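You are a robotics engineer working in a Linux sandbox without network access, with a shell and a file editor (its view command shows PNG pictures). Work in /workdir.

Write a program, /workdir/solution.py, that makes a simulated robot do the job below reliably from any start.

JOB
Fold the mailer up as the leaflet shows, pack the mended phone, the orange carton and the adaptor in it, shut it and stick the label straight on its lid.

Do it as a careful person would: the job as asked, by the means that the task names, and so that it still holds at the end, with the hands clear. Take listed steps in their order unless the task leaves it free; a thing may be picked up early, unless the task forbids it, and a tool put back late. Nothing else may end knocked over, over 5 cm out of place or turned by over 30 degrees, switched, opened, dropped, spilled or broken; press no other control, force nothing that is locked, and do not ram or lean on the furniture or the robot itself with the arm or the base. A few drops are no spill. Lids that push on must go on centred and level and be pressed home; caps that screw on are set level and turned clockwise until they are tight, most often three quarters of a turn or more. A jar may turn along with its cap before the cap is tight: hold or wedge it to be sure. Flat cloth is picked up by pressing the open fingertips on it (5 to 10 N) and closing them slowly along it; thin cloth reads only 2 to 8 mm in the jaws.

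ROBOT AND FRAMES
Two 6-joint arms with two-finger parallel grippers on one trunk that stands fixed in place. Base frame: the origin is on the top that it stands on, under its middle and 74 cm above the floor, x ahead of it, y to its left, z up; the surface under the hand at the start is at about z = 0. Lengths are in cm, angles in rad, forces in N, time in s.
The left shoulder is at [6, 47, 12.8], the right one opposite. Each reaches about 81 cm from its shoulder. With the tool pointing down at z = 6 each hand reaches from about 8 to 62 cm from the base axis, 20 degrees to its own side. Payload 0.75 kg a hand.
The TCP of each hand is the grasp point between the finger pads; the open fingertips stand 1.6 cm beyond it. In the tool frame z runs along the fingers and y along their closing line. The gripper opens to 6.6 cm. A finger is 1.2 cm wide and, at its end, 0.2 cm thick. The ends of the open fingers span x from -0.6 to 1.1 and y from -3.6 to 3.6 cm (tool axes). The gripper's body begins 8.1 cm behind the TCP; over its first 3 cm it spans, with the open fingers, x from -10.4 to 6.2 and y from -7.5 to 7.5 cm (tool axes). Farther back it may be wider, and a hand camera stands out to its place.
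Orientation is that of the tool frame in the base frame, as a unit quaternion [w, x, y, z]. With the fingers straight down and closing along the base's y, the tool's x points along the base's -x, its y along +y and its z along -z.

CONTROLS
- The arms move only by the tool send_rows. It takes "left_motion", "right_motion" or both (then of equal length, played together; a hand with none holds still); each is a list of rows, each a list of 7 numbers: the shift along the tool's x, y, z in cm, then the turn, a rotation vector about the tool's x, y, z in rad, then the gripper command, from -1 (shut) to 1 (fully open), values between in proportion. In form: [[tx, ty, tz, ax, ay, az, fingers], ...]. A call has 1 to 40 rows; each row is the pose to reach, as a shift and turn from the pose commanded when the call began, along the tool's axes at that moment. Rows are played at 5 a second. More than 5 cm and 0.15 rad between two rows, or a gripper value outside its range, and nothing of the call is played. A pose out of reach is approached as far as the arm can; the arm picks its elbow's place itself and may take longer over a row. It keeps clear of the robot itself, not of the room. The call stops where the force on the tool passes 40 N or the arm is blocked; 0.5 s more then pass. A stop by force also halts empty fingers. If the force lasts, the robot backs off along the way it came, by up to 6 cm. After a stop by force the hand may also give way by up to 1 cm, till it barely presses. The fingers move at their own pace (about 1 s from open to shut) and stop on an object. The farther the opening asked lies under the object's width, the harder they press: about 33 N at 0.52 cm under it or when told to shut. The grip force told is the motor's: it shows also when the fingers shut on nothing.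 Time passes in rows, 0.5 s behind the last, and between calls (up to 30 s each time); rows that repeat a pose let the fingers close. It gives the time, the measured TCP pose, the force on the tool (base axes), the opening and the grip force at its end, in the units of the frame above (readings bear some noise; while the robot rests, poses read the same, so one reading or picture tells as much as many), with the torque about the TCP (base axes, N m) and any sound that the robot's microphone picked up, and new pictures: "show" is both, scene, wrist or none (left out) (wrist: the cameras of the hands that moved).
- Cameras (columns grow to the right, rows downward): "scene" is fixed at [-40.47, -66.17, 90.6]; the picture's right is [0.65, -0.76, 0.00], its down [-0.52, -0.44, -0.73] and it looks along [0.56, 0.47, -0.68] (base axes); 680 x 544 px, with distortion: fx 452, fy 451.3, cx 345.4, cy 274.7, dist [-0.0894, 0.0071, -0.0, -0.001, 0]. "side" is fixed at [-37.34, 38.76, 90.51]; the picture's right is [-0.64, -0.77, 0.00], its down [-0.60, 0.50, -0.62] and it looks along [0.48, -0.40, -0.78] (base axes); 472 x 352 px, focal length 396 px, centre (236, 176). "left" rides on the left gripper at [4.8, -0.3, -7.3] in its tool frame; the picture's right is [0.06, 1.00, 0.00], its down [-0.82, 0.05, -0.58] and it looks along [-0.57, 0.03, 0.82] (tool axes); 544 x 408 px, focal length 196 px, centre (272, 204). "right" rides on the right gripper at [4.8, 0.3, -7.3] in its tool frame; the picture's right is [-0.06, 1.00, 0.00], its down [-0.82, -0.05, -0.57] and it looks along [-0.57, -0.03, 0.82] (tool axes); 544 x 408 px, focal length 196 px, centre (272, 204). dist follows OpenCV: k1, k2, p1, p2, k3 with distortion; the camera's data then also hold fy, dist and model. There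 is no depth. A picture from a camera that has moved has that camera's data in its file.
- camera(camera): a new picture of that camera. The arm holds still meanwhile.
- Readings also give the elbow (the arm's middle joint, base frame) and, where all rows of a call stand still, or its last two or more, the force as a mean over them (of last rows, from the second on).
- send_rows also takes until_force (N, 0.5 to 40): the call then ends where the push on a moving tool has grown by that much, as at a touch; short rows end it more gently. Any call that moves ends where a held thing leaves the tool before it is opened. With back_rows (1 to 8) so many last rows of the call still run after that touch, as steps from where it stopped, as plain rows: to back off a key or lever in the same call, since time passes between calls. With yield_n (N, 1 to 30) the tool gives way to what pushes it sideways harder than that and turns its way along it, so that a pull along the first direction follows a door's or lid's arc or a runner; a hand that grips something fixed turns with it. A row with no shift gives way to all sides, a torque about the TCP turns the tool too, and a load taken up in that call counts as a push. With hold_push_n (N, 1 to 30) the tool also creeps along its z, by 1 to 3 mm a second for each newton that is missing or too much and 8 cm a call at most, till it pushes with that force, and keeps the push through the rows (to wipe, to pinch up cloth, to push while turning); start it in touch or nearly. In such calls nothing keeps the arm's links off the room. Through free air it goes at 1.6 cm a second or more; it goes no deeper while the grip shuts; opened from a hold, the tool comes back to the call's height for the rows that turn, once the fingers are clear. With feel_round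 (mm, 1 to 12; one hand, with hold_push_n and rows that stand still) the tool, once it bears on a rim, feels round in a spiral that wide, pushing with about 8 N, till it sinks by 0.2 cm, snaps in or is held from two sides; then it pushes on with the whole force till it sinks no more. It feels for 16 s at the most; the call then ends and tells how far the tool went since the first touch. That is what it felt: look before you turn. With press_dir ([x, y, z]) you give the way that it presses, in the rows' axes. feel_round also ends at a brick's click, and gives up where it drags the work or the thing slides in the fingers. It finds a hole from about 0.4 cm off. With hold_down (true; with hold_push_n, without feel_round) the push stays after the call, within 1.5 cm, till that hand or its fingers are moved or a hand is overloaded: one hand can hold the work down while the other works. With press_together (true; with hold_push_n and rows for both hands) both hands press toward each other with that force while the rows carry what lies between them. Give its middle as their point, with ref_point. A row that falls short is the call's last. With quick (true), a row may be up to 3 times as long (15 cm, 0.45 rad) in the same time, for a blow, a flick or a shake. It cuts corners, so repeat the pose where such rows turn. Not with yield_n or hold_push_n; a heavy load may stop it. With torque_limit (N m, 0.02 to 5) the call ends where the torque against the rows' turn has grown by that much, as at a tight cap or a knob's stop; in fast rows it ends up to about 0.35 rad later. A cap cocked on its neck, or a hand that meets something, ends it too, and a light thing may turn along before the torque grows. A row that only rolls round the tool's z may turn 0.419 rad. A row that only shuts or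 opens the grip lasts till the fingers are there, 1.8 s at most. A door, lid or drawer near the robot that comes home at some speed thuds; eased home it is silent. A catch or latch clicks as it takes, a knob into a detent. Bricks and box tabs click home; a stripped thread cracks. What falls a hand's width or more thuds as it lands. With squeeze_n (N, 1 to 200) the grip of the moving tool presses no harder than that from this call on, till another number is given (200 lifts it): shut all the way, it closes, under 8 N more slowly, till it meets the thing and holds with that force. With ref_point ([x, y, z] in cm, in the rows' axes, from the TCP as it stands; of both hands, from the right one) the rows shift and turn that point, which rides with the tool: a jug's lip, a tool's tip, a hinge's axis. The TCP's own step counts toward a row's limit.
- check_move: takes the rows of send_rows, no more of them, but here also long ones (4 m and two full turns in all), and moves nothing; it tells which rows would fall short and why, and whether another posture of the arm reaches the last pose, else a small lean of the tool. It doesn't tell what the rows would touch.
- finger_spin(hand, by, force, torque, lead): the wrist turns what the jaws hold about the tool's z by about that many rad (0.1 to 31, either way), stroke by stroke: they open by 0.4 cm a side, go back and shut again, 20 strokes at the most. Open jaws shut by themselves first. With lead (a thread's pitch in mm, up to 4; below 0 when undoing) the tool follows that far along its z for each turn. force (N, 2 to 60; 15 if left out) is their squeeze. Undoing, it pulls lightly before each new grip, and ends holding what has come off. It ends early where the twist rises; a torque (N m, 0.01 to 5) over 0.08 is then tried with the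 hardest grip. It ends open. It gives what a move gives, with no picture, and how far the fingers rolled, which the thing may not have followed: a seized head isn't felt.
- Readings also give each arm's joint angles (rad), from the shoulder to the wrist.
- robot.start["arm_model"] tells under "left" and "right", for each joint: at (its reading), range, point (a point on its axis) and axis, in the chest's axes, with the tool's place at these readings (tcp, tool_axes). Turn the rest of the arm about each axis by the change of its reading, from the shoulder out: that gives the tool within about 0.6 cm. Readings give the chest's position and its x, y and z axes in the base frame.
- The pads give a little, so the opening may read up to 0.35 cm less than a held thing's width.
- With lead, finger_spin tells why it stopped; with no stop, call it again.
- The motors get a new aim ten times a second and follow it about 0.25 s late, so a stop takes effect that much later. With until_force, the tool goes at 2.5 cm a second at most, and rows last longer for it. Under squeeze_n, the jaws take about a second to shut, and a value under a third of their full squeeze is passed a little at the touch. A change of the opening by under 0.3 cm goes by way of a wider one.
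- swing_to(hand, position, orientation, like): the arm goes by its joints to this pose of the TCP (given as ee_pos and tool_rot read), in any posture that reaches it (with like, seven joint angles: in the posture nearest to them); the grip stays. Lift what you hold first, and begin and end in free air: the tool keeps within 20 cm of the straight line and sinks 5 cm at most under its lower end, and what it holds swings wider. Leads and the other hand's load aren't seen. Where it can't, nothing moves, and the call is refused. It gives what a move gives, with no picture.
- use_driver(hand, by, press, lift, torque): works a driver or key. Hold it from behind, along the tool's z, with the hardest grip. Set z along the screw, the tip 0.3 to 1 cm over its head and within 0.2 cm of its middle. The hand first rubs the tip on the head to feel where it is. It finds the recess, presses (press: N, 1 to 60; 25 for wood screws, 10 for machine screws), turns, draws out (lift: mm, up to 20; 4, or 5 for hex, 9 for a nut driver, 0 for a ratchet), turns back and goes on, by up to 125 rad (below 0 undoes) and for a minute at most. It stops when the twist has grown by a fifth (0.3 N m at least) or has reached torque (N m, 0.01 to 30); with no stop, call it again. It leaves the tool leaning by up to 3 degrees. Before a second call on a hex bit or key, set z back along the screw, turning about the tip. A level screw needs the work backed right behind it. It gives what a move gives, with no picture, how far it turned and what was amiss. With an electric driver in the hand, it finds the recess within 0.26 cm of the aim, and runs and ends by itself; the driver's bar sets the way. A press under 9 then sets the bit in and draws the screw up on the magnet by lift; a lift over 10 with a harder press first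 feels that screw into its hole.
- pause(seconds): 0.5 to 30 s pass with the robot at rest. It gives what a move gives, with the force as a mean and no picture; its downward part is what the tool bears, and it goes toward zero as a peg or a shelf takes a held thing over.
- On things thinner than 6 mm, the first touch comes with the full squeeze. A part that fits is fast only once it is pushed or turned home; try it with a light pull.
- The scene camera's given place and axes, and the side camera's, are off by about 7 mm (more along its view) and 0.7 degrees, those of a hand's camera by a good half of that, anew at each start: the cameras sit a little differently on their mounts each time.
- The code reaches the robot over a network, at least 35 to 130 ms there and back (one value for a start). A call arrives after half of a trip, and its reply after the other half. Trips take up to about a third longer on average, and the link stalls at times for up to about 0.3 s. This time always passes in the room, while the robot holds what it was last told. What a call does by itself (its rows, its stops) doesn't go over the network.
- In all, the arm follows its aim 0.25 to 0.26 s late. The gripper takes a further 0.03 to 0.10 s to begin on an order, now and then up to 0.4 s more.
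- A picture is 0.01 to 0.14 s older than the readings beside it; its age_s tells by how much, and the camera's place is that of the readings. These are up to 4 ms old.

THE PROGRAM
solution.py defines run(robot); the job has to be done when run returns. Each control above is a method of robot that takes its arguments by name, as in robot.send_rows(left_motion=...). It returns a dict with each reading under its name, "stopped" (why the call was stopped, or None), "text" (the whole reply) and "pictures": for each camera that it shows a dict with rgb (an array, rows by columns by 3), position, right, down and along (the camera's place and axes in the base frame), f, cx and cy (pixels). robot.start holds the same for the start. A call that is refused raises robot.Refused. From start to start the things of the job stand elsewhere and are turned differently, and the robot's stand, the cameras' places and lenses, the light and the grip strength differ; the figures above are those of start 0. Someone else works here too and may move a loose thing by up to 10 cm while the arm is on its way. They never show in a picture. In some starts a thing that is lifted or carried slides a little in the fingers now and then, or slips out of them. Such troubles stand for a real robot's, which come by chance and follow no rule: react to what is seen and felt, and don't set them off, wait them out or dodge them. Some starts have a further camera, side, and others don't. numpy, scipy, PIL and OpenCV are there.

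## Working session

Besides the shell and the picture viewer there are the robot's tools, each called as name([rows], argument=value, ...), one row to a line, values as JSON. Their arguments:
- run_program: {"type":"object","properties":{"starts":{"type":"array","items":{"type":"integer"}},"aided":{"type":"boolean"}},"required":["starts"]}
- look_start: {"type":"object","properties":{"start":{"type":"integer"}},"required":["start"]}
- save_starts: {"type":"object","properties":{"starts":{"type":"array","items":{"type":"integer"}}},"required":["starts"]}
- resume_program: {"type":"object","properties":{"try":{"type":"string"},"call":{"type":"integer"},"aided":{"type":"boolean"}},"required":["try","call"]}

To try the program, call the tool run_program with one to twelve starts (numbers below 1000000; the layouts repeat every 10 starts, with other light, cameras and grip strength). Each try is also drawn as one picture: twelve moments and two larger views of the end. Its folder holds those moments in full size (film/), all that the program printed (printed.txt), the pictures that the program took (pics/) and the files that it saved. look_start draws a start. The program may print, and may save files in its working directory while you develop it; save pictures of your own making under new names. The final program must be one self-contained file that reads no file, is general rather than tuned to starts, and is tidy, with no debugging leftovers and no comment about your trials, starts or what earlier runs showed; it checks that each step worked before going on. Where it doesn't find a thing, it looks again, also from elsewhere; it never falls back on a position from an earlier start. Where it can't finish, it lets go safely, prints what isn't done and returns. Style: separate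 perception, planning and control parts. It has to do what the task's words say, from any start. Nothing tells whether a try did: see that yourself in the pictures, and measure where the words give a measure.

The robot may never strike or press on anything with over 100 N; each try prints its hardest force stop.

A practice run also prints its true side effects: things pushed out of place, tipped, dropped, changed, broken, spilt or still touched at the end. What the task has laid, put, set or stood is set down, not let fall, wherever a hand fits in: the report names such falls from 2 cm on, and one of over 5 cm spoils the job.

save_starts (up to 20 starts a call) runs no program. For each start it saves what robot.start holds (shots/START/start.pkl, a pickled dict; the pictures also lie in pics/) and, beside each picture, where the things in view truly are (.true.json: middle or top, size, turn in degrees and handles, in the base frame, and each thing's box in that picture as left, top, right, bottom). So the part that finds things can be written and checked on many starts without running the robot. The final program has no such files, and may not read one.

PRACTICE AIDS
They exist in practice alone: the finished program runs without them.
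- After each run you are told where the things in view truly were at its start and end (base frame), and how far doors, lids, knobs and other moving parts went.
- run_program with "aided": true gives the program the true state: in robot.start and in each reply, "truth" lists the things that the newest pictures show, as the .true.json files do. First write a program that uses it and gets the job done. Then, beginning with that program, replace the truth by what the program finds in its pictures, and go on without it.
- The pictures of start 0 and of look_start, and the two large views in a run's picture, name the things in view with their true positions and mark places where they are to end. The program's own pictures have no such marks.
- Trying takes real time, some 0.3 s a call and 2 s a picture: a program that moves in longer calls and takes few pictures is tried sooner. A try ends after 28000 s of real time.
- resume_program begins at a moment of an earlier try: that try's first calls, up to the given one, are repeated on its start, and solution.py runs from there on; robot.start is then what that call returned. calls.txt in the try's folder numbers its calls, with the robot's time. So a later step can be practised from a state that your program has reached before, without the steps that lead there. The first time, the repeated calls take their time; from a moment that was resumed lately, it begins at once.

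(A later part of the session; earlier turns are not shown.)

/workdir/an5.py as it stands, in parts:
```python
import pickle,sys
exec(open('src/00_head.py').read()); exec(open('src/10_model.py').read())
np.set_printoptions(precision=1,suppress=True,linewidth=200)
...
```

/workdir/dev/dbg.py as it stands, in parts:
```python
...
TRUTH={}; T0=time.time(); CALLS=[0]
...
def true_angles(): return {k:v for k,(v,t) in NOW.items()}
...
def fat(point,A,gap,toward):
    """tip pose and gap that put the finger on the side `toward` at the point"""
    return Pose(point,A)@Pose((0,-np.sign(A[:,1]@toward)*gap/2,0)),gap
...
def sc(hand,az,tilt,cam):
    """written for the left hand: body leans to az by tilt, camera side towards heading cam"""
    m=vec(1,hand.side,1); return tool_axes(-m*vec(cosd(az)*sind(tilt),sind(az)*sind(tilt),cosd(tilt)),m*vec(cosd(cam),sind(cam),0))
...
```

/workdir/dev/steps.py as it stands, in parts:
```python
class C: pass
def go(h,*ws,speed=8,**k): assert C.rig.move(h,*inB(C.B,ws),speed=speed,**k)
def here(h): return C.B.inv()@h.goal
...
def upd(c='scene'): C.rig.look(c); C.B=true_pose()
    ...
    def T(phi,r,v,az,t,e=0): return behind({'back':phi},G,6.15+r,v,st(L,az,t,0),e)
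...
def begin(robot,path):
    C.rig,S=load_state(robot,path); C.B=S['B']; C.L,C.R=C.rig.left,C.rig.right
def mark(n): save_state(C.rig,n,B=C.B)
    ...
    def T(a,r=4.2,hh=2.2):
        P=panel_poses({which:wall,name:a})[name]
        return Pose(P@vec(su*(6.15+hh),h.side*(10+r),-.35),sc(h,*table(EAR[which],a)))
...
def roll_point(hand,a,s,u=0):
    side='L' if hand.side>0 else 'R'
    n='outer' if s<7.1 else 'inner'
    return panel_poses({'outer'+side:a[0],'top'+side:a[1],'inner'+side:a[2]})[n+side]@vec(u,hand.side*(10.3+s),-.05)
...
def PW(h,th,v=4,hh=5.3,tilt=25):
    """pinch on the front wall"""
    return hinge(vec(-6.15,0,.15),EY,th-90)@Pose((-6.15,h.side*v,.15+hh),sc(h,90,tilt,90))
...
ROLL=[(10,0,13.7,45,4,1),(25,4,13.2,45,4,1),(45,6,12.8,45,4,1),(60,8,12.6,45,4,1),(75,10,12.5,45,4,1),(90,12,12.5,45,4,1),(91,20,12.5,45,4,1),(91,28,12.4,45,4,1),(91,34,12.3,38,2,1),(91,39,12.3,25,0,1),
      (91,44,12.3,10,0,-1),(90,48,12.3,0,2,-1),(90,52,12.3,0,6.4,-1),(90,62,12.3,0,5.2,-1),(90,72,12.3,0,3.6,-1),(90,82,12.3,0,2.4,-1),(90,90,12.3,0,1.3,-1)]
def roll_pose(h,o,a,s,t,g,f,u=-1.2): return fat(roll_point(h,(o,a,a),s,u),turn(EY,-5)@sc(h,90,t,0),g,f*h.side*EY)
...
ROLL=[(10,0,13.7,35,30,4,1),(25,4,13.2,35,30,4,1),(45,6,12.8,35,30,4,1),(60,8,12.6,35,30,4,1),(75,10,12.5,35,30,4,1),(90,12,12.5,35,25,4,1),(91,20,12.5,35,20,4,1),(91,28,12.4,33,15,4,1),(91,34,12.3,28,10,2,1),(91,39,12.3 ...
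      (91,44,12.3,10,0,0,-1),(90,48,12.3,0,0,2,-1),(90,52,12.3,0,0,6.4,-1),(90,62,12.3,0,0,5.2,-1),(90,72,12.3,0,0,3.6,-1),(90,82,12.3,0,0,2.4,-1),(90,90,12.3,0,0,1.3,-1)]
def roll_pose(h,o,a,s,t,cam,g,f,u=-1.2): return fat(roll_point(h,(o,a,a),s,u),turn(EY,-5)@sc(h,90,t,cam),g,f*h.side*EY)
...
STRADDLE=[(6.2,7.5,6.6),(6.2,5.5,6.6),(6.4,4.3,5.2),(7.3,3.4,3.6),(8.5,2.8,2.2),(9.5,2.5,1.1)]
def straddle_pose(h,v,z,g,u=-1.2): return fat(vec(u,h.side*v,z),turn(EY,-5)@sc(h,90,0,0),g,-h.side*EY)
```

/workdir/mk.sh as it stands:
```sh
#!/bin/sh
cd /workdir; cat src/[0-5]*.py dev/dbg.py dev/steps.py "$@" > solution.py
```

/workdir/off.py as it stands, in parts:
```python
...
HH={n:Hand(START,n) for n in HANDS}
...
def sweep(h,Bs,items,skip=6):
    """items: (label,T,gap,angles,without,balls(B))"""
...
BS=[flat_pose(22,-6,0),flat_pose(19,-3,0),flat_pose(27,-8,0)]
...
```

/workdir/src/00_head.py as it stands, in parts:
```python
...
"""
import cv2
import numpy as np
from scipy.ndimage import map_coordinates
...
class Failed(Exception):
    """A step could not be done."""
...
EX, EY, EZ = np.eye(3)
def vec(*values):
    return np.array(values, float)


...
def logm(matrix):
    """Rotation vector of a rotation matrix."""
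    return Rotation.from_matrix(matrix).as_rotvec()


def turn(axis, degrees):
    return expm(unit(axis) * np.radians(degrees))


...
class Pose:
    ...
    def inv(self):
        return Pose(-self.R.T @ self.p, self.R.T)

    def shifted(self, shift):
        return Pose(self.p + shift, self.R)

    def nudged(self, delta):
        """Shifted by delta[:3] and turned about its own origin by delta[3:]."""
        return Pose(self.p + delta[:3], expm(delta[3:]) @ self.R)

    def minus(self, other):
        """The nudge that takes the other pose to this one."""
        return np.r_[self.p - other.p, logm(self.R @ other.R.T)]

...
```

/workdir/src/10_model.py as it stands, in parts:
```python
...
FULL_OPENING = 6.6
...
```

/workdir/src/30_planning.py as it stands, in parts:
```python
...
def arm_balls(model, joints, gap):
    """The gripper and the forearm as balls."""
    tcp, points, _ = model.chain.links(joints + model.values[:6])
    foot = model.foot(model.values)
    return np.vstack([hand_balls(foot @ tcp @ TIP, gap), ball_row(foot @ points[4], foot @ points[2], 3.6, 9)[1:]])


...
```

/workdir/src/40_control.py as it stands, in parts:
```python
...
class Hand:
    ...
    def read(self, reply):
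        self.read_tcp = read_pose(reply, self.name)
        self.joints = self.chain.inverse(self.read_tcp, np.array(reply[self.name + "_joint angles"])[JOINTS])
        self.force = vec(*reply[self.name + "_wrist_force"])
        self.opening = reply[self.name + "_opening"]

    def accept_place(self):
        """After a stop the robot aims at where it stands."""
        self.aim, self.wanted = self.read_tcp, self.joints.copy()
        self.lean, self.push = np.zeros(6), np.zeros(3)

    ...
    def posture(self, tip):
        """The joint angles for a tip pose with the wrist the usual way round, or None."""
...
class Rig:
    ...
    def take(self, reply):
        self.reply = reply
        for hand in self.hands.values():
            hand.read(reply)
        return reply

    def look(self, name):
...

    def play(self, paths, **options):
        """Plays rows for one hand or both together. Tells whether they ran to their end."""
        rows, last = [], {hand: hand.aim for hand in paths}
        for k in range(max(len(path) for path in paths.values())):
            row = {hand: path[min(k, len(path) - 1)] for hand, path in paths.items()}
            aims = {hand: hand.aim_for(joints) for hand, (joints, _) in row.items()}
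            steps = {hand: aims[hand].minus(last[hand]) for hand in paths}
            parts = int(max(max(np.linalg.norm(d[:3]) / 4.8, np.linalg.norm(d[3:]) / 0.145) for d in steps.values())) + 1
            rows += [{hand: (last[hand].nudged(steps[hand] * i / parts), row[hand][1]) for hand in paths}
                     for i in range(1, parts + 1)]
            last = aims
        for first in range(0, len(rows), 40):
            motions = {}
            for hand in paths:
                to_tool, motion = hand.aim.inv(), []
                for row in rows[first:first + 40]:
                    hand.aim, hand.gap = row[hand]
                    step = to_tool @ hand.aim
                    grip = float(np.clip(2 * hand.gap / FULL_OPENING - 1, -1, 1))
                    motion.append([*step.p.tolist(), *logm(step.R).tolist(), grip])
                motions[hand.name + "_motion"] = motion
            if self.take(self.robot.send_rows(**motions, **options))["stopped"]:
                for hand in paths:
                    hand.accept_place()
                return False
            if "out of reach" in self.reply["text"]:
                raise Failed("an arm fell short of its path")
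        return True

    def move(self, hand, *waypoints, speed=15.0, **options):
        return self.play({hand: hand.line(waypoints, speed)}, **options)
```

View /workdir/pics/a.png

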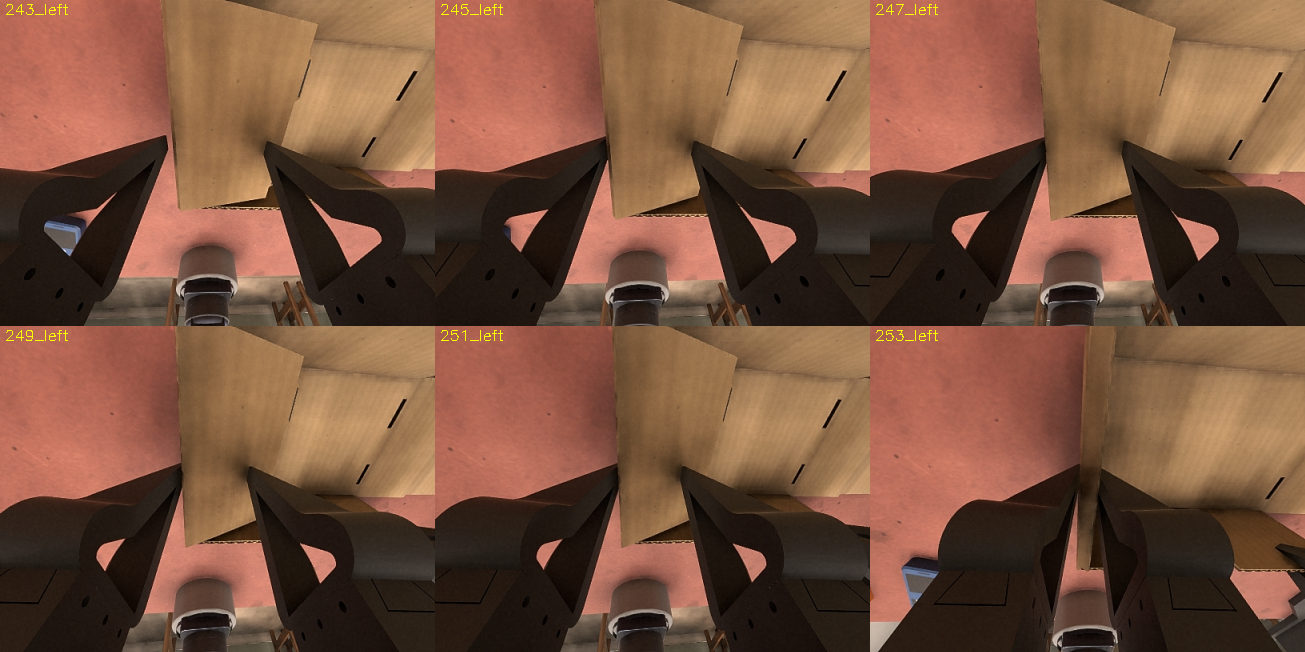

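```bash
cd /workdir; cat >> dev/steps.py <<'E'
def brief(h,t,c='scene'):
    C.rig.look(c); Bi=C.B.inv(); e=(Bi@h.tip).minus(Bi@h.goal); a=true_angles(); s='L' if h.side>0 else 'R'; m=TRUTH['mailer']
    print(t,'err',e[:3].round(1),'F',(Bi.R@h.force).round(0),'w',h.opening,' '.join(f'{k}={a.get(k+x,0):.0f}' for k,x in(('outer',s),('top',s),('inner',s),('front',''),('back',''),('frontear',s),('backear',s))),m['centre'],m['yaw']+90,m['tilt'])
E
cat > dev/e33.py <<'E'
def run(robot):
    begin(robot,'054_start2/state_a.pkl'); L,R=C.L,C.R
    R.push=vec(3,0,-10); go(R,PW(R,95,6),PW(R,95,6)); upd(); brief(L,'a')
    for r in (ROLL[:6],ROLL[6:8],ROLL[8:11],ROLL[11:12]):
        go(L,*[roll_pose(L,*w) for w in r]); brief(L,str(r[-1]),'left')
    go(L,straddle_pose(L,5.6,7.8,6.6)); mark('b')
    for w in STRADDLE:
        go(L,straddle_pose(L,*w),speed=4); brief(L,str(w),'left')
    mark('c')
    go(L,(here(L),0),here(L),here(L),speed=4); brief(L,'shut','left')
    go(L,(here(L),4),here(L).shifted(9*EZ)); brief(L,'open','left'); brief(L,'open');  mark('d')
E
./mk.sh dev/e33.py
```

```text
(no output)
```

resume_program(try="054_start2", call=178, aided=true)

```text
start 2: the program crashed; ended at 322 s after 17 calls; force stops 1, the hardest at 40 N; side effects: send box front is still touched; send box left inner is still touched; picture: runs/056_start2/film.png
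truly, at the start (base frame, cm): mailer middle [19.9, -4.8, 0.2], turned -102.0 degrees; mended phone middle [6.2, 21.9, 0.8], turned -108.0 degrees; mailer inside top [20.3, -4.9, 0.3], turned -102.0 degrees; orange carton middle [6.2, 33.3, 0.8], turned -110.0 degrees; adaptor middle [27.7, 23.9, 1.1], turned -108.0 degrees; label middle [24.0, -46.6, 7.5], turned -78.0 degrees; mailer lid middle [38.7, -8.9, 0.2], turned to -0.0 degrees (shut 90.0, open 0.0); mailer back wall middle [29.4, -6.9, 0.2], turned to -0.0 degrees (shut 90.0, open 0.0); mailer right lid wing middle [36.2, -20.5, 0.2], turned to 0.0 degrees (shut 90.0, open 0.0); mailer right back ear middle [26.6, -19.3, 0.2], turned to 0.0 degrees (shut 90.0, open 0.0); mailer tuck flap middle [47.7, -10.9, 0.2], turned to -0.0 degrees (shut 90.0, open 0.0); mailer left lid wing middle [41.3, 2.6, 0.2], turned to 0.0 degrees (shut 90.0, open 0.0); mailer left inner wall middle [24.6, 16.3, 0.2], turned to 0.0 degrees (shut 90.0, open 0.0); mailer right outer wall middle [17.0, -18.4, 0.2], turned to 0.0 degrees (shut 90.0, open 0.0); mailer left back ear middle [32.0, 5.6, 0.2], turned to 0.0 degrees (shut 90.0, open 0.0); mailer left wall top middle [23.7, 12.5, 0.2], turned to 0.0 degrees (shut 90.0, open 0.0)
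truly, at the end (base frame, cm): mailer middle [27.5, -8.1, 0.2], turned -89.0 degrees; mended phone middle [6.2, 21.9, 0.8], turned -108.0 degrees; mailer inside top [27.9, -8.1, 0.3], turned -89.0 degrees; orange carton middle [6.2, 33.3, 0.8], turned -110.0 degrees; adaptor middle [27.7, 23.9, 1.1], turned -108.0 degrees; label middle [24.0, -46.6, 7.5], turned -78.0 degrees; mailer left inner wall middle [27.2, 5.2, 5.4], turned to 5.7 degrees (shut 90.0, open 0.0); mailer left front ear middle [24.0, 1.9, 3.5], turned to 89.1 degrees (shut 90.0, open 0.0); mailer left back ear middle [31.2, 2.0, 3.9], turned to 89.9 degrees (shut 90.0, open 0.0); mailer right front ear middle [19.4, -19.7, 3.7], turned to -57.8 degrees (shut 90.0, open 0.0); mailer left outer wall middle [27.2, 5.5, 1.6], turned to 24.3 degrees (shut 90.0, open 0.0); mailer front wall middle [21.5, -8.2, 3.7], turned to 92.1 degrees (shut 90.0, open 0.0); mailer left wall top middle [27.2, 8.4, 3.3], turned to 117.1 degrees (shut 90.0, open 0.0); mailer left lid wing middle [34.8, 3.9, 13.2], turned to 7.8 degrees (shut 90.0, open 0.0); mailer right outer wall middle [27.8, -22.0, 0.2], turned to 0.6 degrees (shut 90.0, open 0.0); mailer back wall middle [34.1, -7.9, 3.7], turned to 82.4 degrees (shut 90.0, open 0.0)
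truly, parts that move: mailer lid turns from 90 (shut) to 0 (open) degrees: -0 at the start, -0.3 to -0 on the way, -0.3 at the end; mailer back wall turns from 90 (shut) to 0 (open) degrees: -0 at the start, -0 to 83.3 on the way, 82.4 at the end; mailer right lid wing turns from 90 (shut) to 0 (open) degrees: 0 at the start, 0 to 0 on the way, 0 at the end; mailer right back ear turns from 90 (shut) to 0 (open) degrees: 0 at the start, -51.8 to 0 on the way, -51.8 at the end; mailer tuck flap turns from 90 (shut) to 0 (open) degrees: -0 at the start, -0 to -0 on the way, -0 at the end; mailer left lid wing turns from 90 (shut) to 0 (open) degrees: 0 at the start, 0 to 7.8 on the way, 7.8 at the end; mailer left inner wall turns from 90 (shut) to 0 (open) degrees: 0 at the start, 0 to 13.6 on the way, 5.7 at the end; mailer right outer wall turns from 90 (shut) to 0 (open) degrees: 0 at the start, 0 to 0.6 on the way, 0.6 at the end
a err [ 0.2 -0.1  0.2] F [-5.  6.  1.] w 4.07 outer=5 top=3 inner=3 front=92 back=83 frontear=89 backear=89 [27.4, -8.0, 0.2] 1.0 0
(90, 12, 12.5, 35, 25, 4, 1) err [ 0.1  0.1 -0. ] F [-5. 11. -4.] w 4.07 outer=90 top=12 inner=10 front=92 back=83 frontear=90 backear=90 [27.4, -8.1, 0.2] 1.0 0
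(91, 28, 12.4, 33, 15, 4, 1) err [ 0.2 -0.   0.2] F [-4. 11. -1.] w 4.05 outer=90 top=38 inner=14 front=92 back=83 frontear=90 backear=90 [27.4, -8.1, 0.2] 1.0 0
(91, 44, 12.3, 10, 0, 0, -1) err [ 0.2 -0.1  0.2] F [-4. 12. -0.] w 0.0 outer=86 top=74 inner=12 front=92 back=83 frontear=90 backear=89 [27.4, -8.1, 0.2] 1.0 0
(90, 48, 12.3, 0, 0, 2, -1) err [ 0.2 -0.2  0.3] F [-4. 14.  1.] w 1.99 outer=70 top=90 inner=11 front=92 back=83 frontear=90 backear=89 [27.5, -8.1, 0.2] 1.0 0
STATE b call 190 clock 318.1 real 88
(6.2, 7.5, 6.6) err [ 0.  -0.   0.2] F [  6. -15.   0.] w 6.59 outer=34 top=93 inner=8 front=92 back=83 frontear=90 backear=86 [27.5, -8.1, 0.2] 1.0 0
(6.2, 5.5, 6.6) err [ 0.1 -0.   0.2] F [ 1. -0. 10.] w 6.59 outer=24 top=114 inner=8 front=92 back=83 frontear=90 backear=86 [27.5, -8.1, 0.2] 1.0 0
   >> call 195 stopped in row 2 (left hand): the force on the tool passed its limit at 40 N (the readings are from after the stop); the commanded pose is now the measured one
Traceback (most recent call last):
  File "solution.py", line 1140, in run
    go(L,straddle_pose(L,*w),speed=4); brief(L,str(w),'left')
    ~~^^^^^^^^^^^^^^^^^^^^^^^^^^^^^^^
  File "solution.py", line 978, in go
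    def go(h,*ws,speed=8,**k): assert C.rig.move(h,*inB(C.B,ws),speed=speed,**k)
                                      ~~~~~~~~~~^^^^^^^^^^^^^^^^^^^^^^^^^^^^^^^^
AssertionError
```

```bash
cd /workdir; cat >> dev/steps.py <<'E'
# (psi, lever, tilt, cam, gap, finger)
CURL=[(125,4.6,35,20,4,1),(140,4.5,37,18,4,1),(148,4.5,38,18,2,1),(151,4.4,34,18,0,1),(152,4.3,24,15,0,-1),(153,4.2,23,15,3,-1),(154,4,24,15,6.6,-1),(161,4,31,15,6.3,-1),(170,4,32,15,5.9,-1),(190,4,28,12,5.7,-1),
      (210,4,20,8,4.9,-1),(230,4.2,12,4,3.8,-1),(250,4.5,5,0,2.6,-1),(270,4.8,0,0,1.1,-1)]
def curl_pose(h,psi,lever,t,cam,g,f,u=-1.2):
    top=min(psi-102,92); p=roll_point(h,(90,top,psi-90-top),7.8+lever,u)
    return fat(p,turn(EY,-5)@sc(h,90,t,cam),g,f*h.side*EY)
E
cat > /tmp/a.py <<'E'
exec(open('off.py').read())
L,R=HH['left'],HH['right']
ang=dict(front=90,back=84,frontearR=-57,backearR=-55,frontearL=89,backearL=89)
hb=lambda B: arm_balls(R.model,R.posture(B@PW(R,95,6)),0)
items=[]
for r in CURL:
    top=min(r[0]-102,92); T,g=curl_pose(L,*r); items.append((str(r)+str((T@vec(0,-g/2,0))[1:])+str((T@vec(0,g/2,0))[1:]),T,g,{**ang,'outerL':90,'topL':top,'innerL':r[0]-90-top},['innerL'],hb))
sweep(L,BS,items)
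E
python /tmp/a.py
cat > dev/e33.py <<'E'
def run(robot):
    begin(robot,'054_start2/state_a.pkl'); L,R=C.L,C.R
    R.push=vec(3,0,-10); go(R,PW(R,95,6),PW(R,95,6)); upd(); brief(L,'a')
    go(L,*[roll_pose(L,*w) for w in ROLL[:6]])
    for r in (CURL[:2],CURL[2:4],CURL[4:7],CURL[7:9],*[[w] for w in CURL[9:]]):
        go(L,*[curl_pose(L,*w) for w in r],speed=5); brief(L,str(r[-1]),'left')
    mark('c')
    go(L,(here(L),0),here(L),here(L),speed=4); brief(L,'shut','left')
    go(L,(here(L),4),here(L).shifted(9*EZ)); brief(L,'open','left'); brief(L,'open');  mark('d')
E
./mk.sh dev/e33.py
```

```text
(125, 4.6, 35, 20, 4, 1)[ 7.55 11.78][ 4.41 14.07] [-0.73  5.98 12.92] 0.48 0.43 0.55 | wingL 4.0 topL 4.5 lid 4.6
(140, 4.5, 37, 18, 4, 1)[ 6.55 10.85][ 3.46 13.26] [-0.8   5.   12.05] 0.41 0.36 0.49 | wingL 3.4 topL 3.7 lid 3.9
(148, 4.5, 38, 18, 2, 1)[ 6.09 10.29][ 4.56 11.52] [-1.    5.32 10.91] 0.35 0.30 0.43 | wingL 3.3 topL 3.3 outerL 4.2
(151, 4.4, 34, 18, 0, 1)[ 6.02 10.02][ 6.02 10.02] [-1.2   6.02 10.02] 0.41 0.36 0.48 | topL 3.4 wingL 3.5 outerL 4.3
(152, 4.3, 24, 15, 0, -1)[6.06 9.9 ][6.06 9.9 ] [-1.2   6.06  9.9 ] 0.65 0.60 0.71 | wingL 3.6 topL 3.7 lid 4.0
(153, 4.2, 23, 15, 3, -1)[8.79 8.58][6.1  9.78] [-1.51  7.45  9.18] 0.63 0.59 0.69 | topL 1.9 outerL 2.4 frontearL 3.1
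(154, 4, 24, 15, 6.6, -1)[12.1   6.88][6.24 9.61] [-1.87  9.17  8.25] 0.56 0.52 0.62 | outerL 2.9 topL 2.9 frontearL 3.3
(161, 4, 31, 15, 6.3, -1)[11.25  5.83][5.98 9.1 ] [-1.76  8.61  7.47] 0.37 0.33 0.44 | topL 1.9 outerL 1.9 frontearL 2.3
(170, 4, 32, 15, 5.9, -1)[10.63  5.25][5.75 8.4 ] [-1.72  8.19  6.83] 0.33 0.28 0.41 | outerL 1.3 topL 1.5 frontearL 1.6
(190, 4, 28, 12, 5.7, -1)[10.57  4.07][5.63 6.78] [-1.61  8.1   5.42] 0.39 0.33 0.46 | outerL 1.1 frontearL 1.4 topL 1.5
(210, 4, 20, 8, 4.9, -1)[10.6   3.69][6.04 5.4 ] [-1.45  8.32  4.54] 0.55 0.50 0.62 | outerL 0.9 frontearL 1.1 topL 1.4
(230, 4.2, 12, 4, 3.8, -1)[10.46  3.33][6.75 4.14] [-1.29  8.6   3.73] 0.73 0.67 0.78 | outerL 0.5 frontearL 0.7 topL 0.9
(250, 4.5, 5, 0, 2.6, -1)[10.46  2.84][7.87 3.07] [-1.19  9.17  2.95] 0.82 0.81 0.72 | outerL 0.2 frontearL 0.4 topL 0.5
(270, 4.8, 0, 0, 1.1, -1)[10.5   2.43][9.4  2.43] [-1.2   9.95  2.43] 0.78 0.89 0.68 | outerL 0.0 topL 0.1 frontearL 0.2
```

resume_program(try="054_start2", call=178, aided=true)

```text
start 2: the program crashed; ended at 322 s after 15 calls; force stops 0; side effects: send box front is still touched; send box left inner is still touched; picture: runs/057_start2/film.png
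truly, at the start (base frame, cm): mailer middle [19.9, -4.8, 0.2], turned -102.0 degrees; mended phone middle [6.2, 21.9, 0.8], turned -108.0 degrees; mailer inside top [20.3, -4.9, 0.3], turned -102.0 degrees; orange carton middle [6.2, 33.3, 0.8], turned -110.0 degrees; adaptor middle [27.7, 23.9, 1.1], turned -108.0 degrees; label middle [24.0, -46.6, 7.5], turned -78.0 degrees; mailer lid middle [38.7, -8.9, 0.2], turned to -0.0 degrees (shut 90.0, open 0.0); mailer back wall middle [29.4, -6.9, 0.2], turned to -0.0 degrees (shut 90.0, open 0.0); mailer right lid wing middle [36.2, -20.5, 0.2], turned to 0.0 degrees (shut 90.0, open 0.0); mailer right back ear middle [26.6, -19.3, 0.2], turned to 0.0 degrees (shut 90.0, open 0.0); mailer tuck flap middle [47.7, -10.9, 0.2], turned to -0.0 degrees (shut 90.0, open 0.0); mailer left lid wing middle [41.3, 2.6, 0.2], turned to 0.0 degrees (shut 90.0, open 0.0); mailer left inner wall middle [24.6, 16.3, 0.2], turned to 0.0 degrees (shut 90.0, open 0.0); mailer right outer wall middle [17.0, -18.4, 0.2], turned to 0.0 degrees (shut 90.0, open 0.0); mailer left back ear middle [32.0, 5.6, 0.2], turned to 0.0 degrees (shut 90.0, open 0.0); mailer left wall top middle [23.7, 12.5, 0.2], turned to 0.0 degrees (shut 90.0, open 0.0)
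truly, at the end (base frame, cm): mailer middle [27.6, -8.2, 0.2], turned -89.0 degrees; mended phone middle [6.2, 21.9, 0.8], turned -108.0 degrees; mailer inside top [28.0, -8.2, 0.3], turned -89.0 degrees; orange carton middle [6.2, 33.3, 0.8], turned -110.0 degrees; adaptor middle [27.7, 23.9, 1.1], turned -108.0 degrees; label middle [24.0, -46.6, 7.5], turned -78.0 degrees; mailer left wall top middle [27.5, 1.8, 7.4], turned to 65.1 degrees (shut 90.0, open 0.0); mailer left inner wall middle [27.6, -1.7, 6.0], turned to 50.8 degrees (shut 90.0, open 0.0); mailer left outer wall middle [27.5, 2.1, 3.7], turned to 90.2 degrees (shut 90.0, open 0.0); mailer left front ear middle [24.2, 1.8, 3.5], turned to 89.8 degrees (shut 90.0, open 0.0); mailer left back ear middle [31.3, 1.9, 3.9], turned to 89.9 degrees (shut 90.0, open 0.0); mailer right front ear middle [19.4, -19.8, 3.6], turned to -57.8 degrees (shut 90.0, open 0.0); mailer front wall middle [21.6, -8.3, 3.7], turned to 91.2 degrees (shut 90.0, open 0.0); mailer right outer wall middle [27.8, -22.1, 0.2], turned to 0.4 degrees (shut 90.0, open 0.0); mailer left lid wing middle [35.0, 3.7, 13.2], turned to 7.8 degrees (shut 90.0, open 0.0); mailer back wall middle [34.2, -8.1, 3.7], turned to 82.7 degrees (shut 90.0, open 0.0)
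truly, parts that move: mailer lid turns from 90 (shut) to 0 (open) degrees: -0 at the start, -0.3 to -0 on the way, -0.3 at the end; mailer back wall turns from 90 (shut) to 0 (open) degrees: -0 at the start, -0 to 82.7 on the way, 82.7 at the end; mailer right lid wing turns from 90 (shut) to 0 (open) degrees: 0 at the start, 0 to 0 on the way, 0 at the end; mailer right back ear turns from 90 (shut) to 0 (open) degrees: 0 at the start, 0 to 0 on the way, 0 at the end; mailer tuck flap turns from 90 (shut) to 0 (open) degrees: -0 at the start, -0 to -0 on the way, -0 at the end; mailer left lid wing turns from 90 (shut) to 0 (open) degrees: 0 at the start, 0 to 7.8 on the way, 7.8 at the end; mailer left inner wall turns from 90 (shut) to 0 (open) degrees: 0 at the start, 0 to 50.8 on the way, 50.8 at the end; mailer right outer wall turns from 90 (shut) to 0 (open) degrees: 0 at the start, 0 to 0.6 on the way, 0.4 at the end
a err [ 0.2 -0.1  0.2] F [-5.  6.  1.] w 4.07 outer=5 top=3 inner=3 front=92 back=83 frontear=89 backear=89 [27.4, -8.0, 0.2] 1.0 0
(140, 4.5, 37, 18, 4, 1) err [0.1 0.  0.3] F [ 2. -1.  6.] w 4.05 outer=90 top=32 inner=14 front=92 back=83 frontear=90 backear=90 [27.4, -8.1, 0.2] 1.0 0
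(151, 4.4, 34, 18, 0, 1) err [ 0.2 -0.2  0.5] F [-4. 10.  0.] w 0.0 outer=90 top=43 inner=12 front=92 back=83 frontear=90 backear=90 [27.4, -8.1, 0.2] 1.0 0
(154, 4, 24, 15, 6.6, -1) err [ 0.1 -0.2  0.4] F [  5. -10.   2.] w 6.57 outer=90 top=47 inner=11 front=92 back=83 frontear=90 backear=90 [27.5, -8.1, 0.2] 1.0 0
(170, 4, 32, 15, 5.9, -1) err [-0.  -0.1  0.2] F [ 0. -2.  7.] w 5.95 outer=90 top=64 inner=11 front=92 back=83 frontear=90 backear=90 [27.5, -8.1, 0.2] 1.0 0
(190, 4, 28, 12, 5.7, -1) err [ 0.  -0.2  0.5] F [-5. 12.  4.] w 5.78 outer=90 top=66 inner=26 front=92 back=83 frontear=90 backear=90 [27.5, -8.1, 0.2] 1.0 0
   >> call 193 stopped in row 2 (left hand): the held thing left the tool; the commanded pose is now the measured one
Traceback (most recent call last):
  File "solution.py", line 1144, in run
    go(L,*[curl_pose(L,*w) for w in r],speed=5); brief(L,str(r[-1]),'left')
    ~~^^^^^^^^^^^^^^^^^^^^^^^^^^^^^^^^^^^^^^^^^
  File "solution.py", line 978, in go
    def go(h,*ws,speed=8,**k): assert C.rig.move(h,*inB(C.B,ws),speed=speed,**k)
                                      ~~~~~~~~~~^^^^^^^^^^^^^^^^^^^^^^^^^^^^^^^^
AssertionError
```

```bash
cd /workdir; python - <<'E'
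s=open('src/40_control.py').read()
old=s[s.index("        for first in range(0, len(rows), 40):"):s.index("    def move(self")]
new='''        while rows:
            motions = {}
            for hand in paths:
                to_tool, motion = hand.aim.inv(), []
                for row in rows[:40]:
                    hand.aim, hand.gap = row[hand]
                    step = to_tool @ hand.aim
                    grip = float(np.clip(2 * hand.gap / FULL_OPENING - 1, -1, 1))
                    motion.append([*step.p.tolist(), *logm(step.R).tolist(), grip])
                motions[hand.name + "_motion"] = motion
            stopped = self.take(self.robot.send_rows(**motions, **options))["stopped"]
            if stopped and "left the tool" in stopped and not carrying:
                done = int(re.search(r"stopped in row (\\d+)", self.reply["text"]).group(1))
                for hand in paths:
                    hand.aim = hand.read_tcp
                rows = [{hand: (hand.aim.nudged(row[0].minus(hand.aim) / 2), row[1])
                         for hand, row in rows[done - 1].items()}] + rows[done - 1:]
            elif stopped:
                for hand in paths:
                    hand.accept_place()
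                return False
            elif "out of reach" in self.reply["text"]:
                raise Failed("an arm fell short of its path")
            else:
                rows = rows[40:]
        return True

'''
s=s.replace(old,new).replace("def play(self, paths, **options):","def play(self, paths, carrying=False, **options):")
open('src/40_control.py','w').write(s)
s=open('src/00_head.py').read()
s=s.replace("import cv2\n","import re\n\nimport cv2\n")
open('src/00_head.py','w').write(s)
E
./mk.sh dev/e33.py
```

```text
(no output)
```

resume_program(try="054_start2", call=178, aided=true)

```text
start 2: the program ran to its end; ended at 333 s after 30 calls; force stops 0; side effects: send box front is still touched; picture: runs/058_start2/film.png
truly, at the start (base frame, cm): mailer middle [19.9, -4.8, 0.2], turned -102.0 degrees; mended phone middle [6.2, 21.9, 0.8], turned -108.0 degrees; mailer inside top [20.3, -4.9, 0.3], turned -102.0 degrees; orange carton middle [6.2, 33.3, 0.8], turned -110.0 degrees; adaptor middle [27.7, 23.9, 1.1], turned -108.0 degrees; label middle [24.0, -46.6, 7.5], turned -78.0 degrees; mailer lid middle [38.7, -8.9, 0.2], turned to -0.0 degrees (shut 90.0, open 0.0); mailer back wall middle [29.4, -6.9, 0.2], turned to -0.0 degrees (shut 90.0, open 0.0); mailer right lid wing middle [36.2, -20.5, 0.2], turned to 0.0 degrees (shut 90.0, open 0.0); mailer right back ear middle [26.6, -19.3, 0.2], turned to 0.0 degrees (shut 90.0, open 0.0); mailer tuck flap middle [47.7, -10.9, 0.2], turned to -0.0 degrees (shut 90.0, open 0.0); mailer left lid wing middle [41.3, 2.6, 0.2], turned to 0.0 degrees (shut 90.0, open 0.0); mailer left inner wall middle [24.6, 16.3, 0.2], turned to 0.0 degrees (shut 90.0, open 0.0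); mailer right outer wall middle [17.0, -18.4, 0.2], turned to 0.0 degrees (shut 90.0, open 0.0); mailer left back ear middle [32.0, 5.6, 0.2], turned to 0.0 degrees (shut 90.0, open 0.0); mailer left wall top middle [23.7, 12.5, 0.2], turned to 0.0 degrees (shut 90.0, open 0.0)
truly, at the end (base frame, cm): mailer middle [27.7, -8.1, 0.2], turned -88.0 degrees; mended phone middle [6.2, 21.9, 0.8], turned -108.0 degrees; mailer inside top [28.1, -8.1, 0.3], turned -88.0 degrees; orange carton middle [6.2, 33.3, 0.8], turned -110.0 degrees; adaptor middle [27.7, 23.9, 1.1], turned -108.0 degrees; label middle [24.0, -46.6, 7.5], turned -78.0 degrees; mailer right front ear middle [19.6, -19.9, 3.6], turned to -57.8 degrees (shut 90.0, open 0.0); mailer left inner wall middle [27.3, 3.5, 8.1], turned to 65.7 degrees (shut 90.0, open 0.0); mailer front wall middle [21.6, -8.3, 3.7], turned to 91.6 degrees (shut 90.0, open 0.0); mailer left lid wing middle [35.0, 3.9, 13.3], turned to 7.7 degrees (shut 90.0, open 0.0); mailer left wall top middle [27.2, 6.6, 6.1], turned to 35.8 degrees (shut 90.0, open 0.0); mailer left front ear middle [24.1, 1.8, 3.6], turned to 88.9 degrees (shut 90.0, open 0.0); mailer right outer wall middle [28.1, -22.0, 0.2], turned to 0.4 degrees (shut 90.0, open 0.0); mailer left back ear middle [31.3, 2.1, 4.0], turned to 87.8 degrees (shut 90.0, open 0.0); mailer left outer wall middle [27.3, 4.4, 3.0], turned to 51.5 degrees (shut 90.0, open 0.0); mailer lid middle [35.7, -7.9, 13.2], turned to -0.3 degrees (shut 90.0, open 0.0)
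truly, parts that move: mailer lid turns from 90 (shut) to 0 (open) degrees: -0 at the start, -0.3 to -0 on the way, -0.3 at the end; mailer back wall turns from 90 (shut) to 0 (open) degrees: -0 at the start, -0 to 82.7 on the way, 82.3 at the end; mailer right lid wing turns from 90 (shut) to 0 (open) degrees: 0 at the start, 0 to 0 on the way, 0 at the end; mailer right back ear turns from 90 (shut) to 0 (open) degrees: 0 at the start, 0 to 0 on the way, 0 at the end; mailer tuck flap turns from 90 (shut) to 0 (open) degrees: -0 at the start, -0 to -0 on the way, -0 at the end; mailer left lid wing turns from 90 (shut) to 0 (open) degrees: 0 at the start, 0 to 7.8 on the way, 7.7 at the end; mailer left inner wall turns from 90 (shut) to 0 (open) degrees: 0 at the start, 0 to 119.1 on the way, 65.7 at the end; mailer right outer wall turns from 90 (shut) to 0 (open) degrees: 0 at the start, 0 to 0.6 on the way, 0.4 at the end
a err [ 0.2 -0.1  0.2] F [-5.  6.  1.] w 4.07 outer=5 top=3 inner=3 front=92 back=83 frontear=89 backear=89 [27.4, -8.0, 0.2] 1.0 0
(140, 4.5, 37, 18, 4, 1) err [0.2 0.  0.3] F [ 2. -1.  6.] w 4.03 outer=90 top=32 inner=14 front=92 back=83 frontear=90 backear=90 [27.4, -8.1, 0.2] 1.0 0
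(151, 4.4, 34, 18, 0, 1) err [ 0.3 -0.3  0.5] F [-2.  8.  1.] w 0.0 outer=90 top=43 inner=12 front=92 back=83 frontear=90 backear=90 [27.4, -8.1, 0.2] 1.0 0
(154, 4, 24, 15, 6.6, -1) err [ 0.1 -0.2  0.4] F [  6. -10.   2.] w 6.57 outer=90 top=47 inner=10 front=92 back=83 frontear=90 backear=90 [27.4, -8.1, 0.2] 1.0 0
(170, 4, 32, 15, 5.9, -1) err [-0.  -0.1  0.2] F [ 0. -2.  7.] w 5.93 outer=90 top=63 inner=11 front=92 back=83 frontear=90 backear=90 [27.4, -8.1, 0.2] 1.0 0
(190, 4, 28, 12, 5.7, -1) err [ 0.  -0.2  0.5] F [-6. 12.  4.] w 5.76 outer=90 top=66 inner=26 front=92 back=83 frontear=90 backear=90 [27.5, -8.1, 0.2] 1.0 0
(210, 4, 20, 8, 4.9, -1) err [ 0.  -0.2  0.7] F [-6. 15.  6.] w 4.96 outer=90 top=64 inner=47 front=91 back=83 frontear=92 backear=90 [27.5, -8.1, 0.2] 1.0 0
   >> call 195 stopped in row 2 (left hand): the held thing left the tool; the commanded pose is now the measured one
(230, 4.2, 12, 4, 3.8, -1) err [ 0.1 -0.1  0.4] F [ 4. -7. -0.] w 3.88 outer=90 top=63 inner=72 front=91 back=83 frontear=90 backear=90 [27.5, -8.1, 0.2] 1.0 0
   >> call 198 stopped in row 2 (left hand): the held thing left the tool; the commanded pose is now the measured one
(250, 4.5, 5, 0, 2.6, -1) err [ 0.4 -0.2  1.2] F [-1.  6. -0.] w 2.58 outer=90 top=62 inner=89 front=91 back=82 frontear=90 backear=91 [27.8, -8.3, 0.2] 0.0 0
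   >> call 201 stopped in row 2 (left hand): the held thing left the tool; the commanded pose is now the measured one
(270, 4.8, 0, 0, 1.1, -1) err [ 0.3 -0.3  1.3] F [-5. 15.  4.] w 1.18 outer=90 top=60 inner=115 front=91 back=82 frontear=90 backear=90 [27.9, -8.2, 0.2] 1.0 0
STATE c call 203 clock 328.7 real 66
shut err [ 0.4 -0.3  1.3] F [-1.  4.  8.] w 0.82 outer=90 top=61 inner=119 front=91 back=82 frontear=90 backear=90 [27.9, -8.3, 0.2] 1.0 0
open err [-0.  -0.2  1.1] F [ 1. -3. -6.] w 3.97 outer=52 top=36 inner=66 front=92 back=82 frontear=89 backear=88 [27.7, -8.1, 0.2] 2.0 0
open err [-0.  -0.2  1.1] F [ 1. -3. -6.] w 3.97 outer=52 top=36 inner=66 front=92 back=82 frontear=89 backear=88 [27.7, -8.1, 0.2] 2.0 0
STATE d call 208 clock 333.3 real 77
```

```bash
cd /workdir; cat > dev/e33.py <<'E'
def run(robot):
    begin(robot,'054_start2/state_a.pkl'); L,R=C.L,C.R
    R.push=vec(3,0,-10); go(R,PW(R,95,6),PW(R,95,6)); upd(); brief(L,'a')
    go(L,*[roll_pose(L,*w) for w in ROLL[:6]])
    go(L,*[curl_pose(L,*w) for w in CURL[:7]],speed=5); mark('b')
    R.push=vec(0,0,-10); go(R,PW(R,88,6),PW(R,88,6)); brief(L,'b')
    for r in (CURL[7:9],*[[w] for w in CURL[9:]]):
        go(L,*[curl_pose(L,*w) for w in r],speed=5); brief(L,str(r[-1]),'left')
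    mark('c')
    go(L,(here(L),0),here(L),here(L),speed=4); brief(L,'shut','left')
    go(L,(here(L),4),here(L).shifted(9*EZ)); brief(L,'open','left'); brief(L,'open');  mark('d')
E
./mk.sh dev/e33.py
```

```text
(no output)
```

resume_program(try="054_start2", call=178, aided=true)

```text
start 2: the program ran to its end; ended at 329 s after 24 calls; force stops 0; side effects: send box front is still touched; picture: runs/059_start2/film.png
truly, at the start (base frame, cm): mailer middle [19.9, -4.8, 0.2], turned -102.0 degrees; mended phone middle [6.2, 21.9, 0.8], turned -108.0 degrees; mailer inside top [20.3, -4.9, 0.3], turned -102.0 degrees; orange carton middle [6.2, 33.3, 0.8], turned -110.0 degrees; adaptor middle [27.7, 23.9, 1.1], turned -108.0 degrees; label middle [24.0, -46.6, 7.5], turned -78.0 degrees; mailer lid middle [38.7, -8.9, 0.2], turned to -0.0 degrees (shut 90.0, open 0.0); mailer back wall middle [29.4, -6.9, 0.2], turned to -0.0 degrees (shut 90.0, open 0.0); mailer right lid wing middle [36.2, -20.5, 0.2], turned to 0.0 degrees (shut 90.0, open 0.0); mailer right back ear middle [26.6, -19.3, 0.2], turned to 0.0 degrees (shut 90.0, open 0.0); mailer tuck flap middle [47.7, -10.9, 0.2], turned to -0.0 degrees (shut 90.0, open 0.0); mailer left lid wing middle [41.3, 2.6, 0.2], turned to 0.0 degrees (shut 90.0, open 0.0); mailer left inner wall middle [24.6, 16.3, 0.2], turned to 0.0 degrees (shut 90.0, open 0.0); mailer right outer wall middle [17.0, -18.4, 0.2], turned to 0.0 degrees (shut 90.0, open 0.0); mailer left back ear middle [32.0, 5.6, 0.2], turned to 0.0 degrees (shut 90.0, open 0.0); mailer left wall top middle [23.7, 12.5, 0.2], turned to 0.0 degrees (shut 90.0, open 0.0)
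truly, at the end (base frame, cm): mailer middle [27.4, -8.2, 0.2], turned -89.0 degrees; mended phone middle [6.2, 21.9, 0.8], turned -108.0 degrees; mailer inside top [27.8, -8.2, 0.3], turned -89.0 degrees; orange carton middle [6.2, 33.3, 0.8], turned -110.0 degrees; adaptor middle [27.7, 23.9, 1.1], turned -108.0 degrees; label middle [24.0, -46.6, 7.5], turned -78.0 degrees; mailer left inner wall middle [27.1, 3.6, 8.5], turned to 39.2 degrees (shut 90.0, open 0.0); mailer right front ear middle [18.9, -19.9, 3.4], turned to -57.8 degrees (shut 90.0, open 0.0); mailer front wall middle [21.0, -8.4, 3.7], turned to 86.0 degrees (shut 90.0, open 0.0); mailer left wall top middle [27.1, 6.5, 6.1], turned to 51.3 degrees (shut 90.0, open 0.0); mailer left lid wing middle [34.7, 3.8, 13.2], turned to 7.7 degrees (shut 90.0, open 0.0); mailer left front ear middle [23.5, 1.7, 3.8], turned to 88.9 degrees (shut 90.0, open 0.0); mailer left outer wall middle [27.1, 4.3, 3.0], turned to 51.3 degrees (shut 90.0, open 0.0); mailer left back ear middle [31.0, 2.0, 3.9], turned to 87.5 degrees (shut 90.0, open 0.0); mailer right outer wall middle [27.7, -22.1, 0.2], turned to 0.4 degrees (shut 90.0, open 0.0); mailer lid middle [35.3, -8.0, 13.1], turned to -0.3 degrees (shut 90.0, open 0.0)
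truly, parts that move: mailer lid turns from 90 (shut) to 0 (open) degrees: -0 at the start, -0.3 to -0 on the way, -0.3 at the end; mailer back wall turns from 90 (shut) to 0 (open) degrees: -0 at the start, -0 to 84.4 on the way, 84.4 at the end; mailer right lid wing turns from 90 (shut) to 0 (open) degrees: 0 at the start, 0 to 0 on the way, 0 at the end; mailer right back ear turns from 90 (shut) to 0 (open) degrees: 0 at the start, 0 to 0 on the way, 0 at the end; mailer tuck flap turns from 90 (shut) to 0 (open) degrees: -0 at the start, -0 to -0 on the way, -0 at the end; mailer left lid wing turns from 90 (shut) to 0 (open) degrees: 0 at the start, 0 to 7.8 on the way, 7.7 at the end; mailer left inner wall turns from 90 (shut) to 0 (open) degrees: 0 at the start, 0 to 73.7 on the way, 39.2 at the end; mailer right outer wall turns from 90 (shut) to 0 (open) degrees: 0 at the start, 0 to 0.6 on the way, 0.4 at the end
a err [ 0.2 -0.1  0.2] F [-5.  6.  1.] w 4.07 outer=5 top=3 inner=3 front=92 back=83 frontear=89 backear=89 [27.4, -8.0, 0.2] 1.0 0
STATE b call 183 clock 315.6 real 22
b err [ 0.  -0.1  0.5] F [  5. -10.   1.] w 6.57 outer=90 top=46 inner=10 front=86 back=83 frontear=90 backear=90 [27.4, -8.1, 0.2] 1.0 0
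(170, 4, 32, 15, 5.9, -1) err [-0.  -0.1  0.1] F [ 0. -1.  6.] w 5.93 outer=90 top=64 inner=11 front=86 back=82 frontear=90 backear=90 [27.4, -8.1, 0.2] 1.0 0
(190, 4, 28, 12, 5.7, -1) err [ 0.  -0.2  0.4] F [-4.  8.  2.] w 5.72 outer=90 top=71 inner=23 front=86 back=83 frontear=90 backear=90 [27.4, -8.2, 0.2] 1.0 0
(210, 4, 20, 8, 4.9, -1) err [-0.  -0.3  0.5] F [-5. 11.  4.] w 4.85 outer=90 top=79 inner=33 front=86 back=83 frontear=90 backear=90 [27.4, -8.2, 0.2] 1.0 0
(230, 4.2, 12, 4, 3.8, -1) err [-0.  -0.2  0.3] F [-5. 12.  3.] w 3.86 outer=90 top=86 inner=48 front=86 back=84 frontear=90 backear=90 [27.4, -8.2, 0.2] 1.0 0
(250, 4.5, 5, 0, 2.6, -1) err [-0.  -0.3  0.4] F [-5. 13.  4.] w 2.66 outer=90 top=90 inner=66 front=86 back=84 frontear=90 backear=90 [27.4, -8.2, 0.2] 1.0 0
(270, 4.8, 0, 0, 1.1, -1) err [-0.  -0.7  0.8] F [-4. 10.  6.] w 1.96 outer=90 top=90 inner=74 front=86 back=84 frontear=90 backear=90 [27.4, -8.2, 0.2] 1.0 0
STATE c call 197 clock 324.7 real 45
shut err [-0.  -0.7  0.8] F [-5. 10.  6.] w 1.94 outer=90 top=90 inner=74 front=86 back=84 frontear=90 backear=90 [27.4, -8.2, 0.2] 1.0 0
open err [-0.2 -0.1  0.1] F [-0. -1. -6.] w 3.95 outer=51 top=51 inner=39 front=86 back=84 frontear=89 backear=88 [27.4, -8.2, 0.2] 1.0 0
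open err [-0.2 -0.1  0.1] F [-0. -1. -6.] w 3.95 outer=51 top=51 inner=39 front=86 back=84 frontear=89 backear=88 [27.4, -8.2, 0.2] 1.0 0
STATE d call 202 clock 328.9 real 54
```

```bash
cd /workdir; cat > dev/e33.py <<'E'
def run(robot):
    begin(robot,'059_start2/state_c.pkl'); L,R=C.L,C.R
    A=turn(EY,-5)@sc(L,90,0,0)
    def P(z,g): return fat(vec(-1.2,10.5,z),A,g,EY)
    go(L,P(2.6,3.2),P(1.0,3.5),speed=4); brief(L,'low','left')
    go(L,P(1.0,2.2),P(1.0,1.0),speed=4); brief(L,'sq','left')
    go(L,(P(1.0,1.0)[0],0),speed=4); brief(L,'sq0','left')
    for z in (1.5,2.0,2.5,1.5,1.0):
        go(L,(P(z,1.0)[0],0),speed=4); brief(L,f'z {z}','left')
    go(L,(here(L),4),here(L).shifted(9*EZ)); brief(L,'open','left'); brief(L,'open');  mark('d')
E
./mk.sh dev/e33.py
```

```text
(no output)
```

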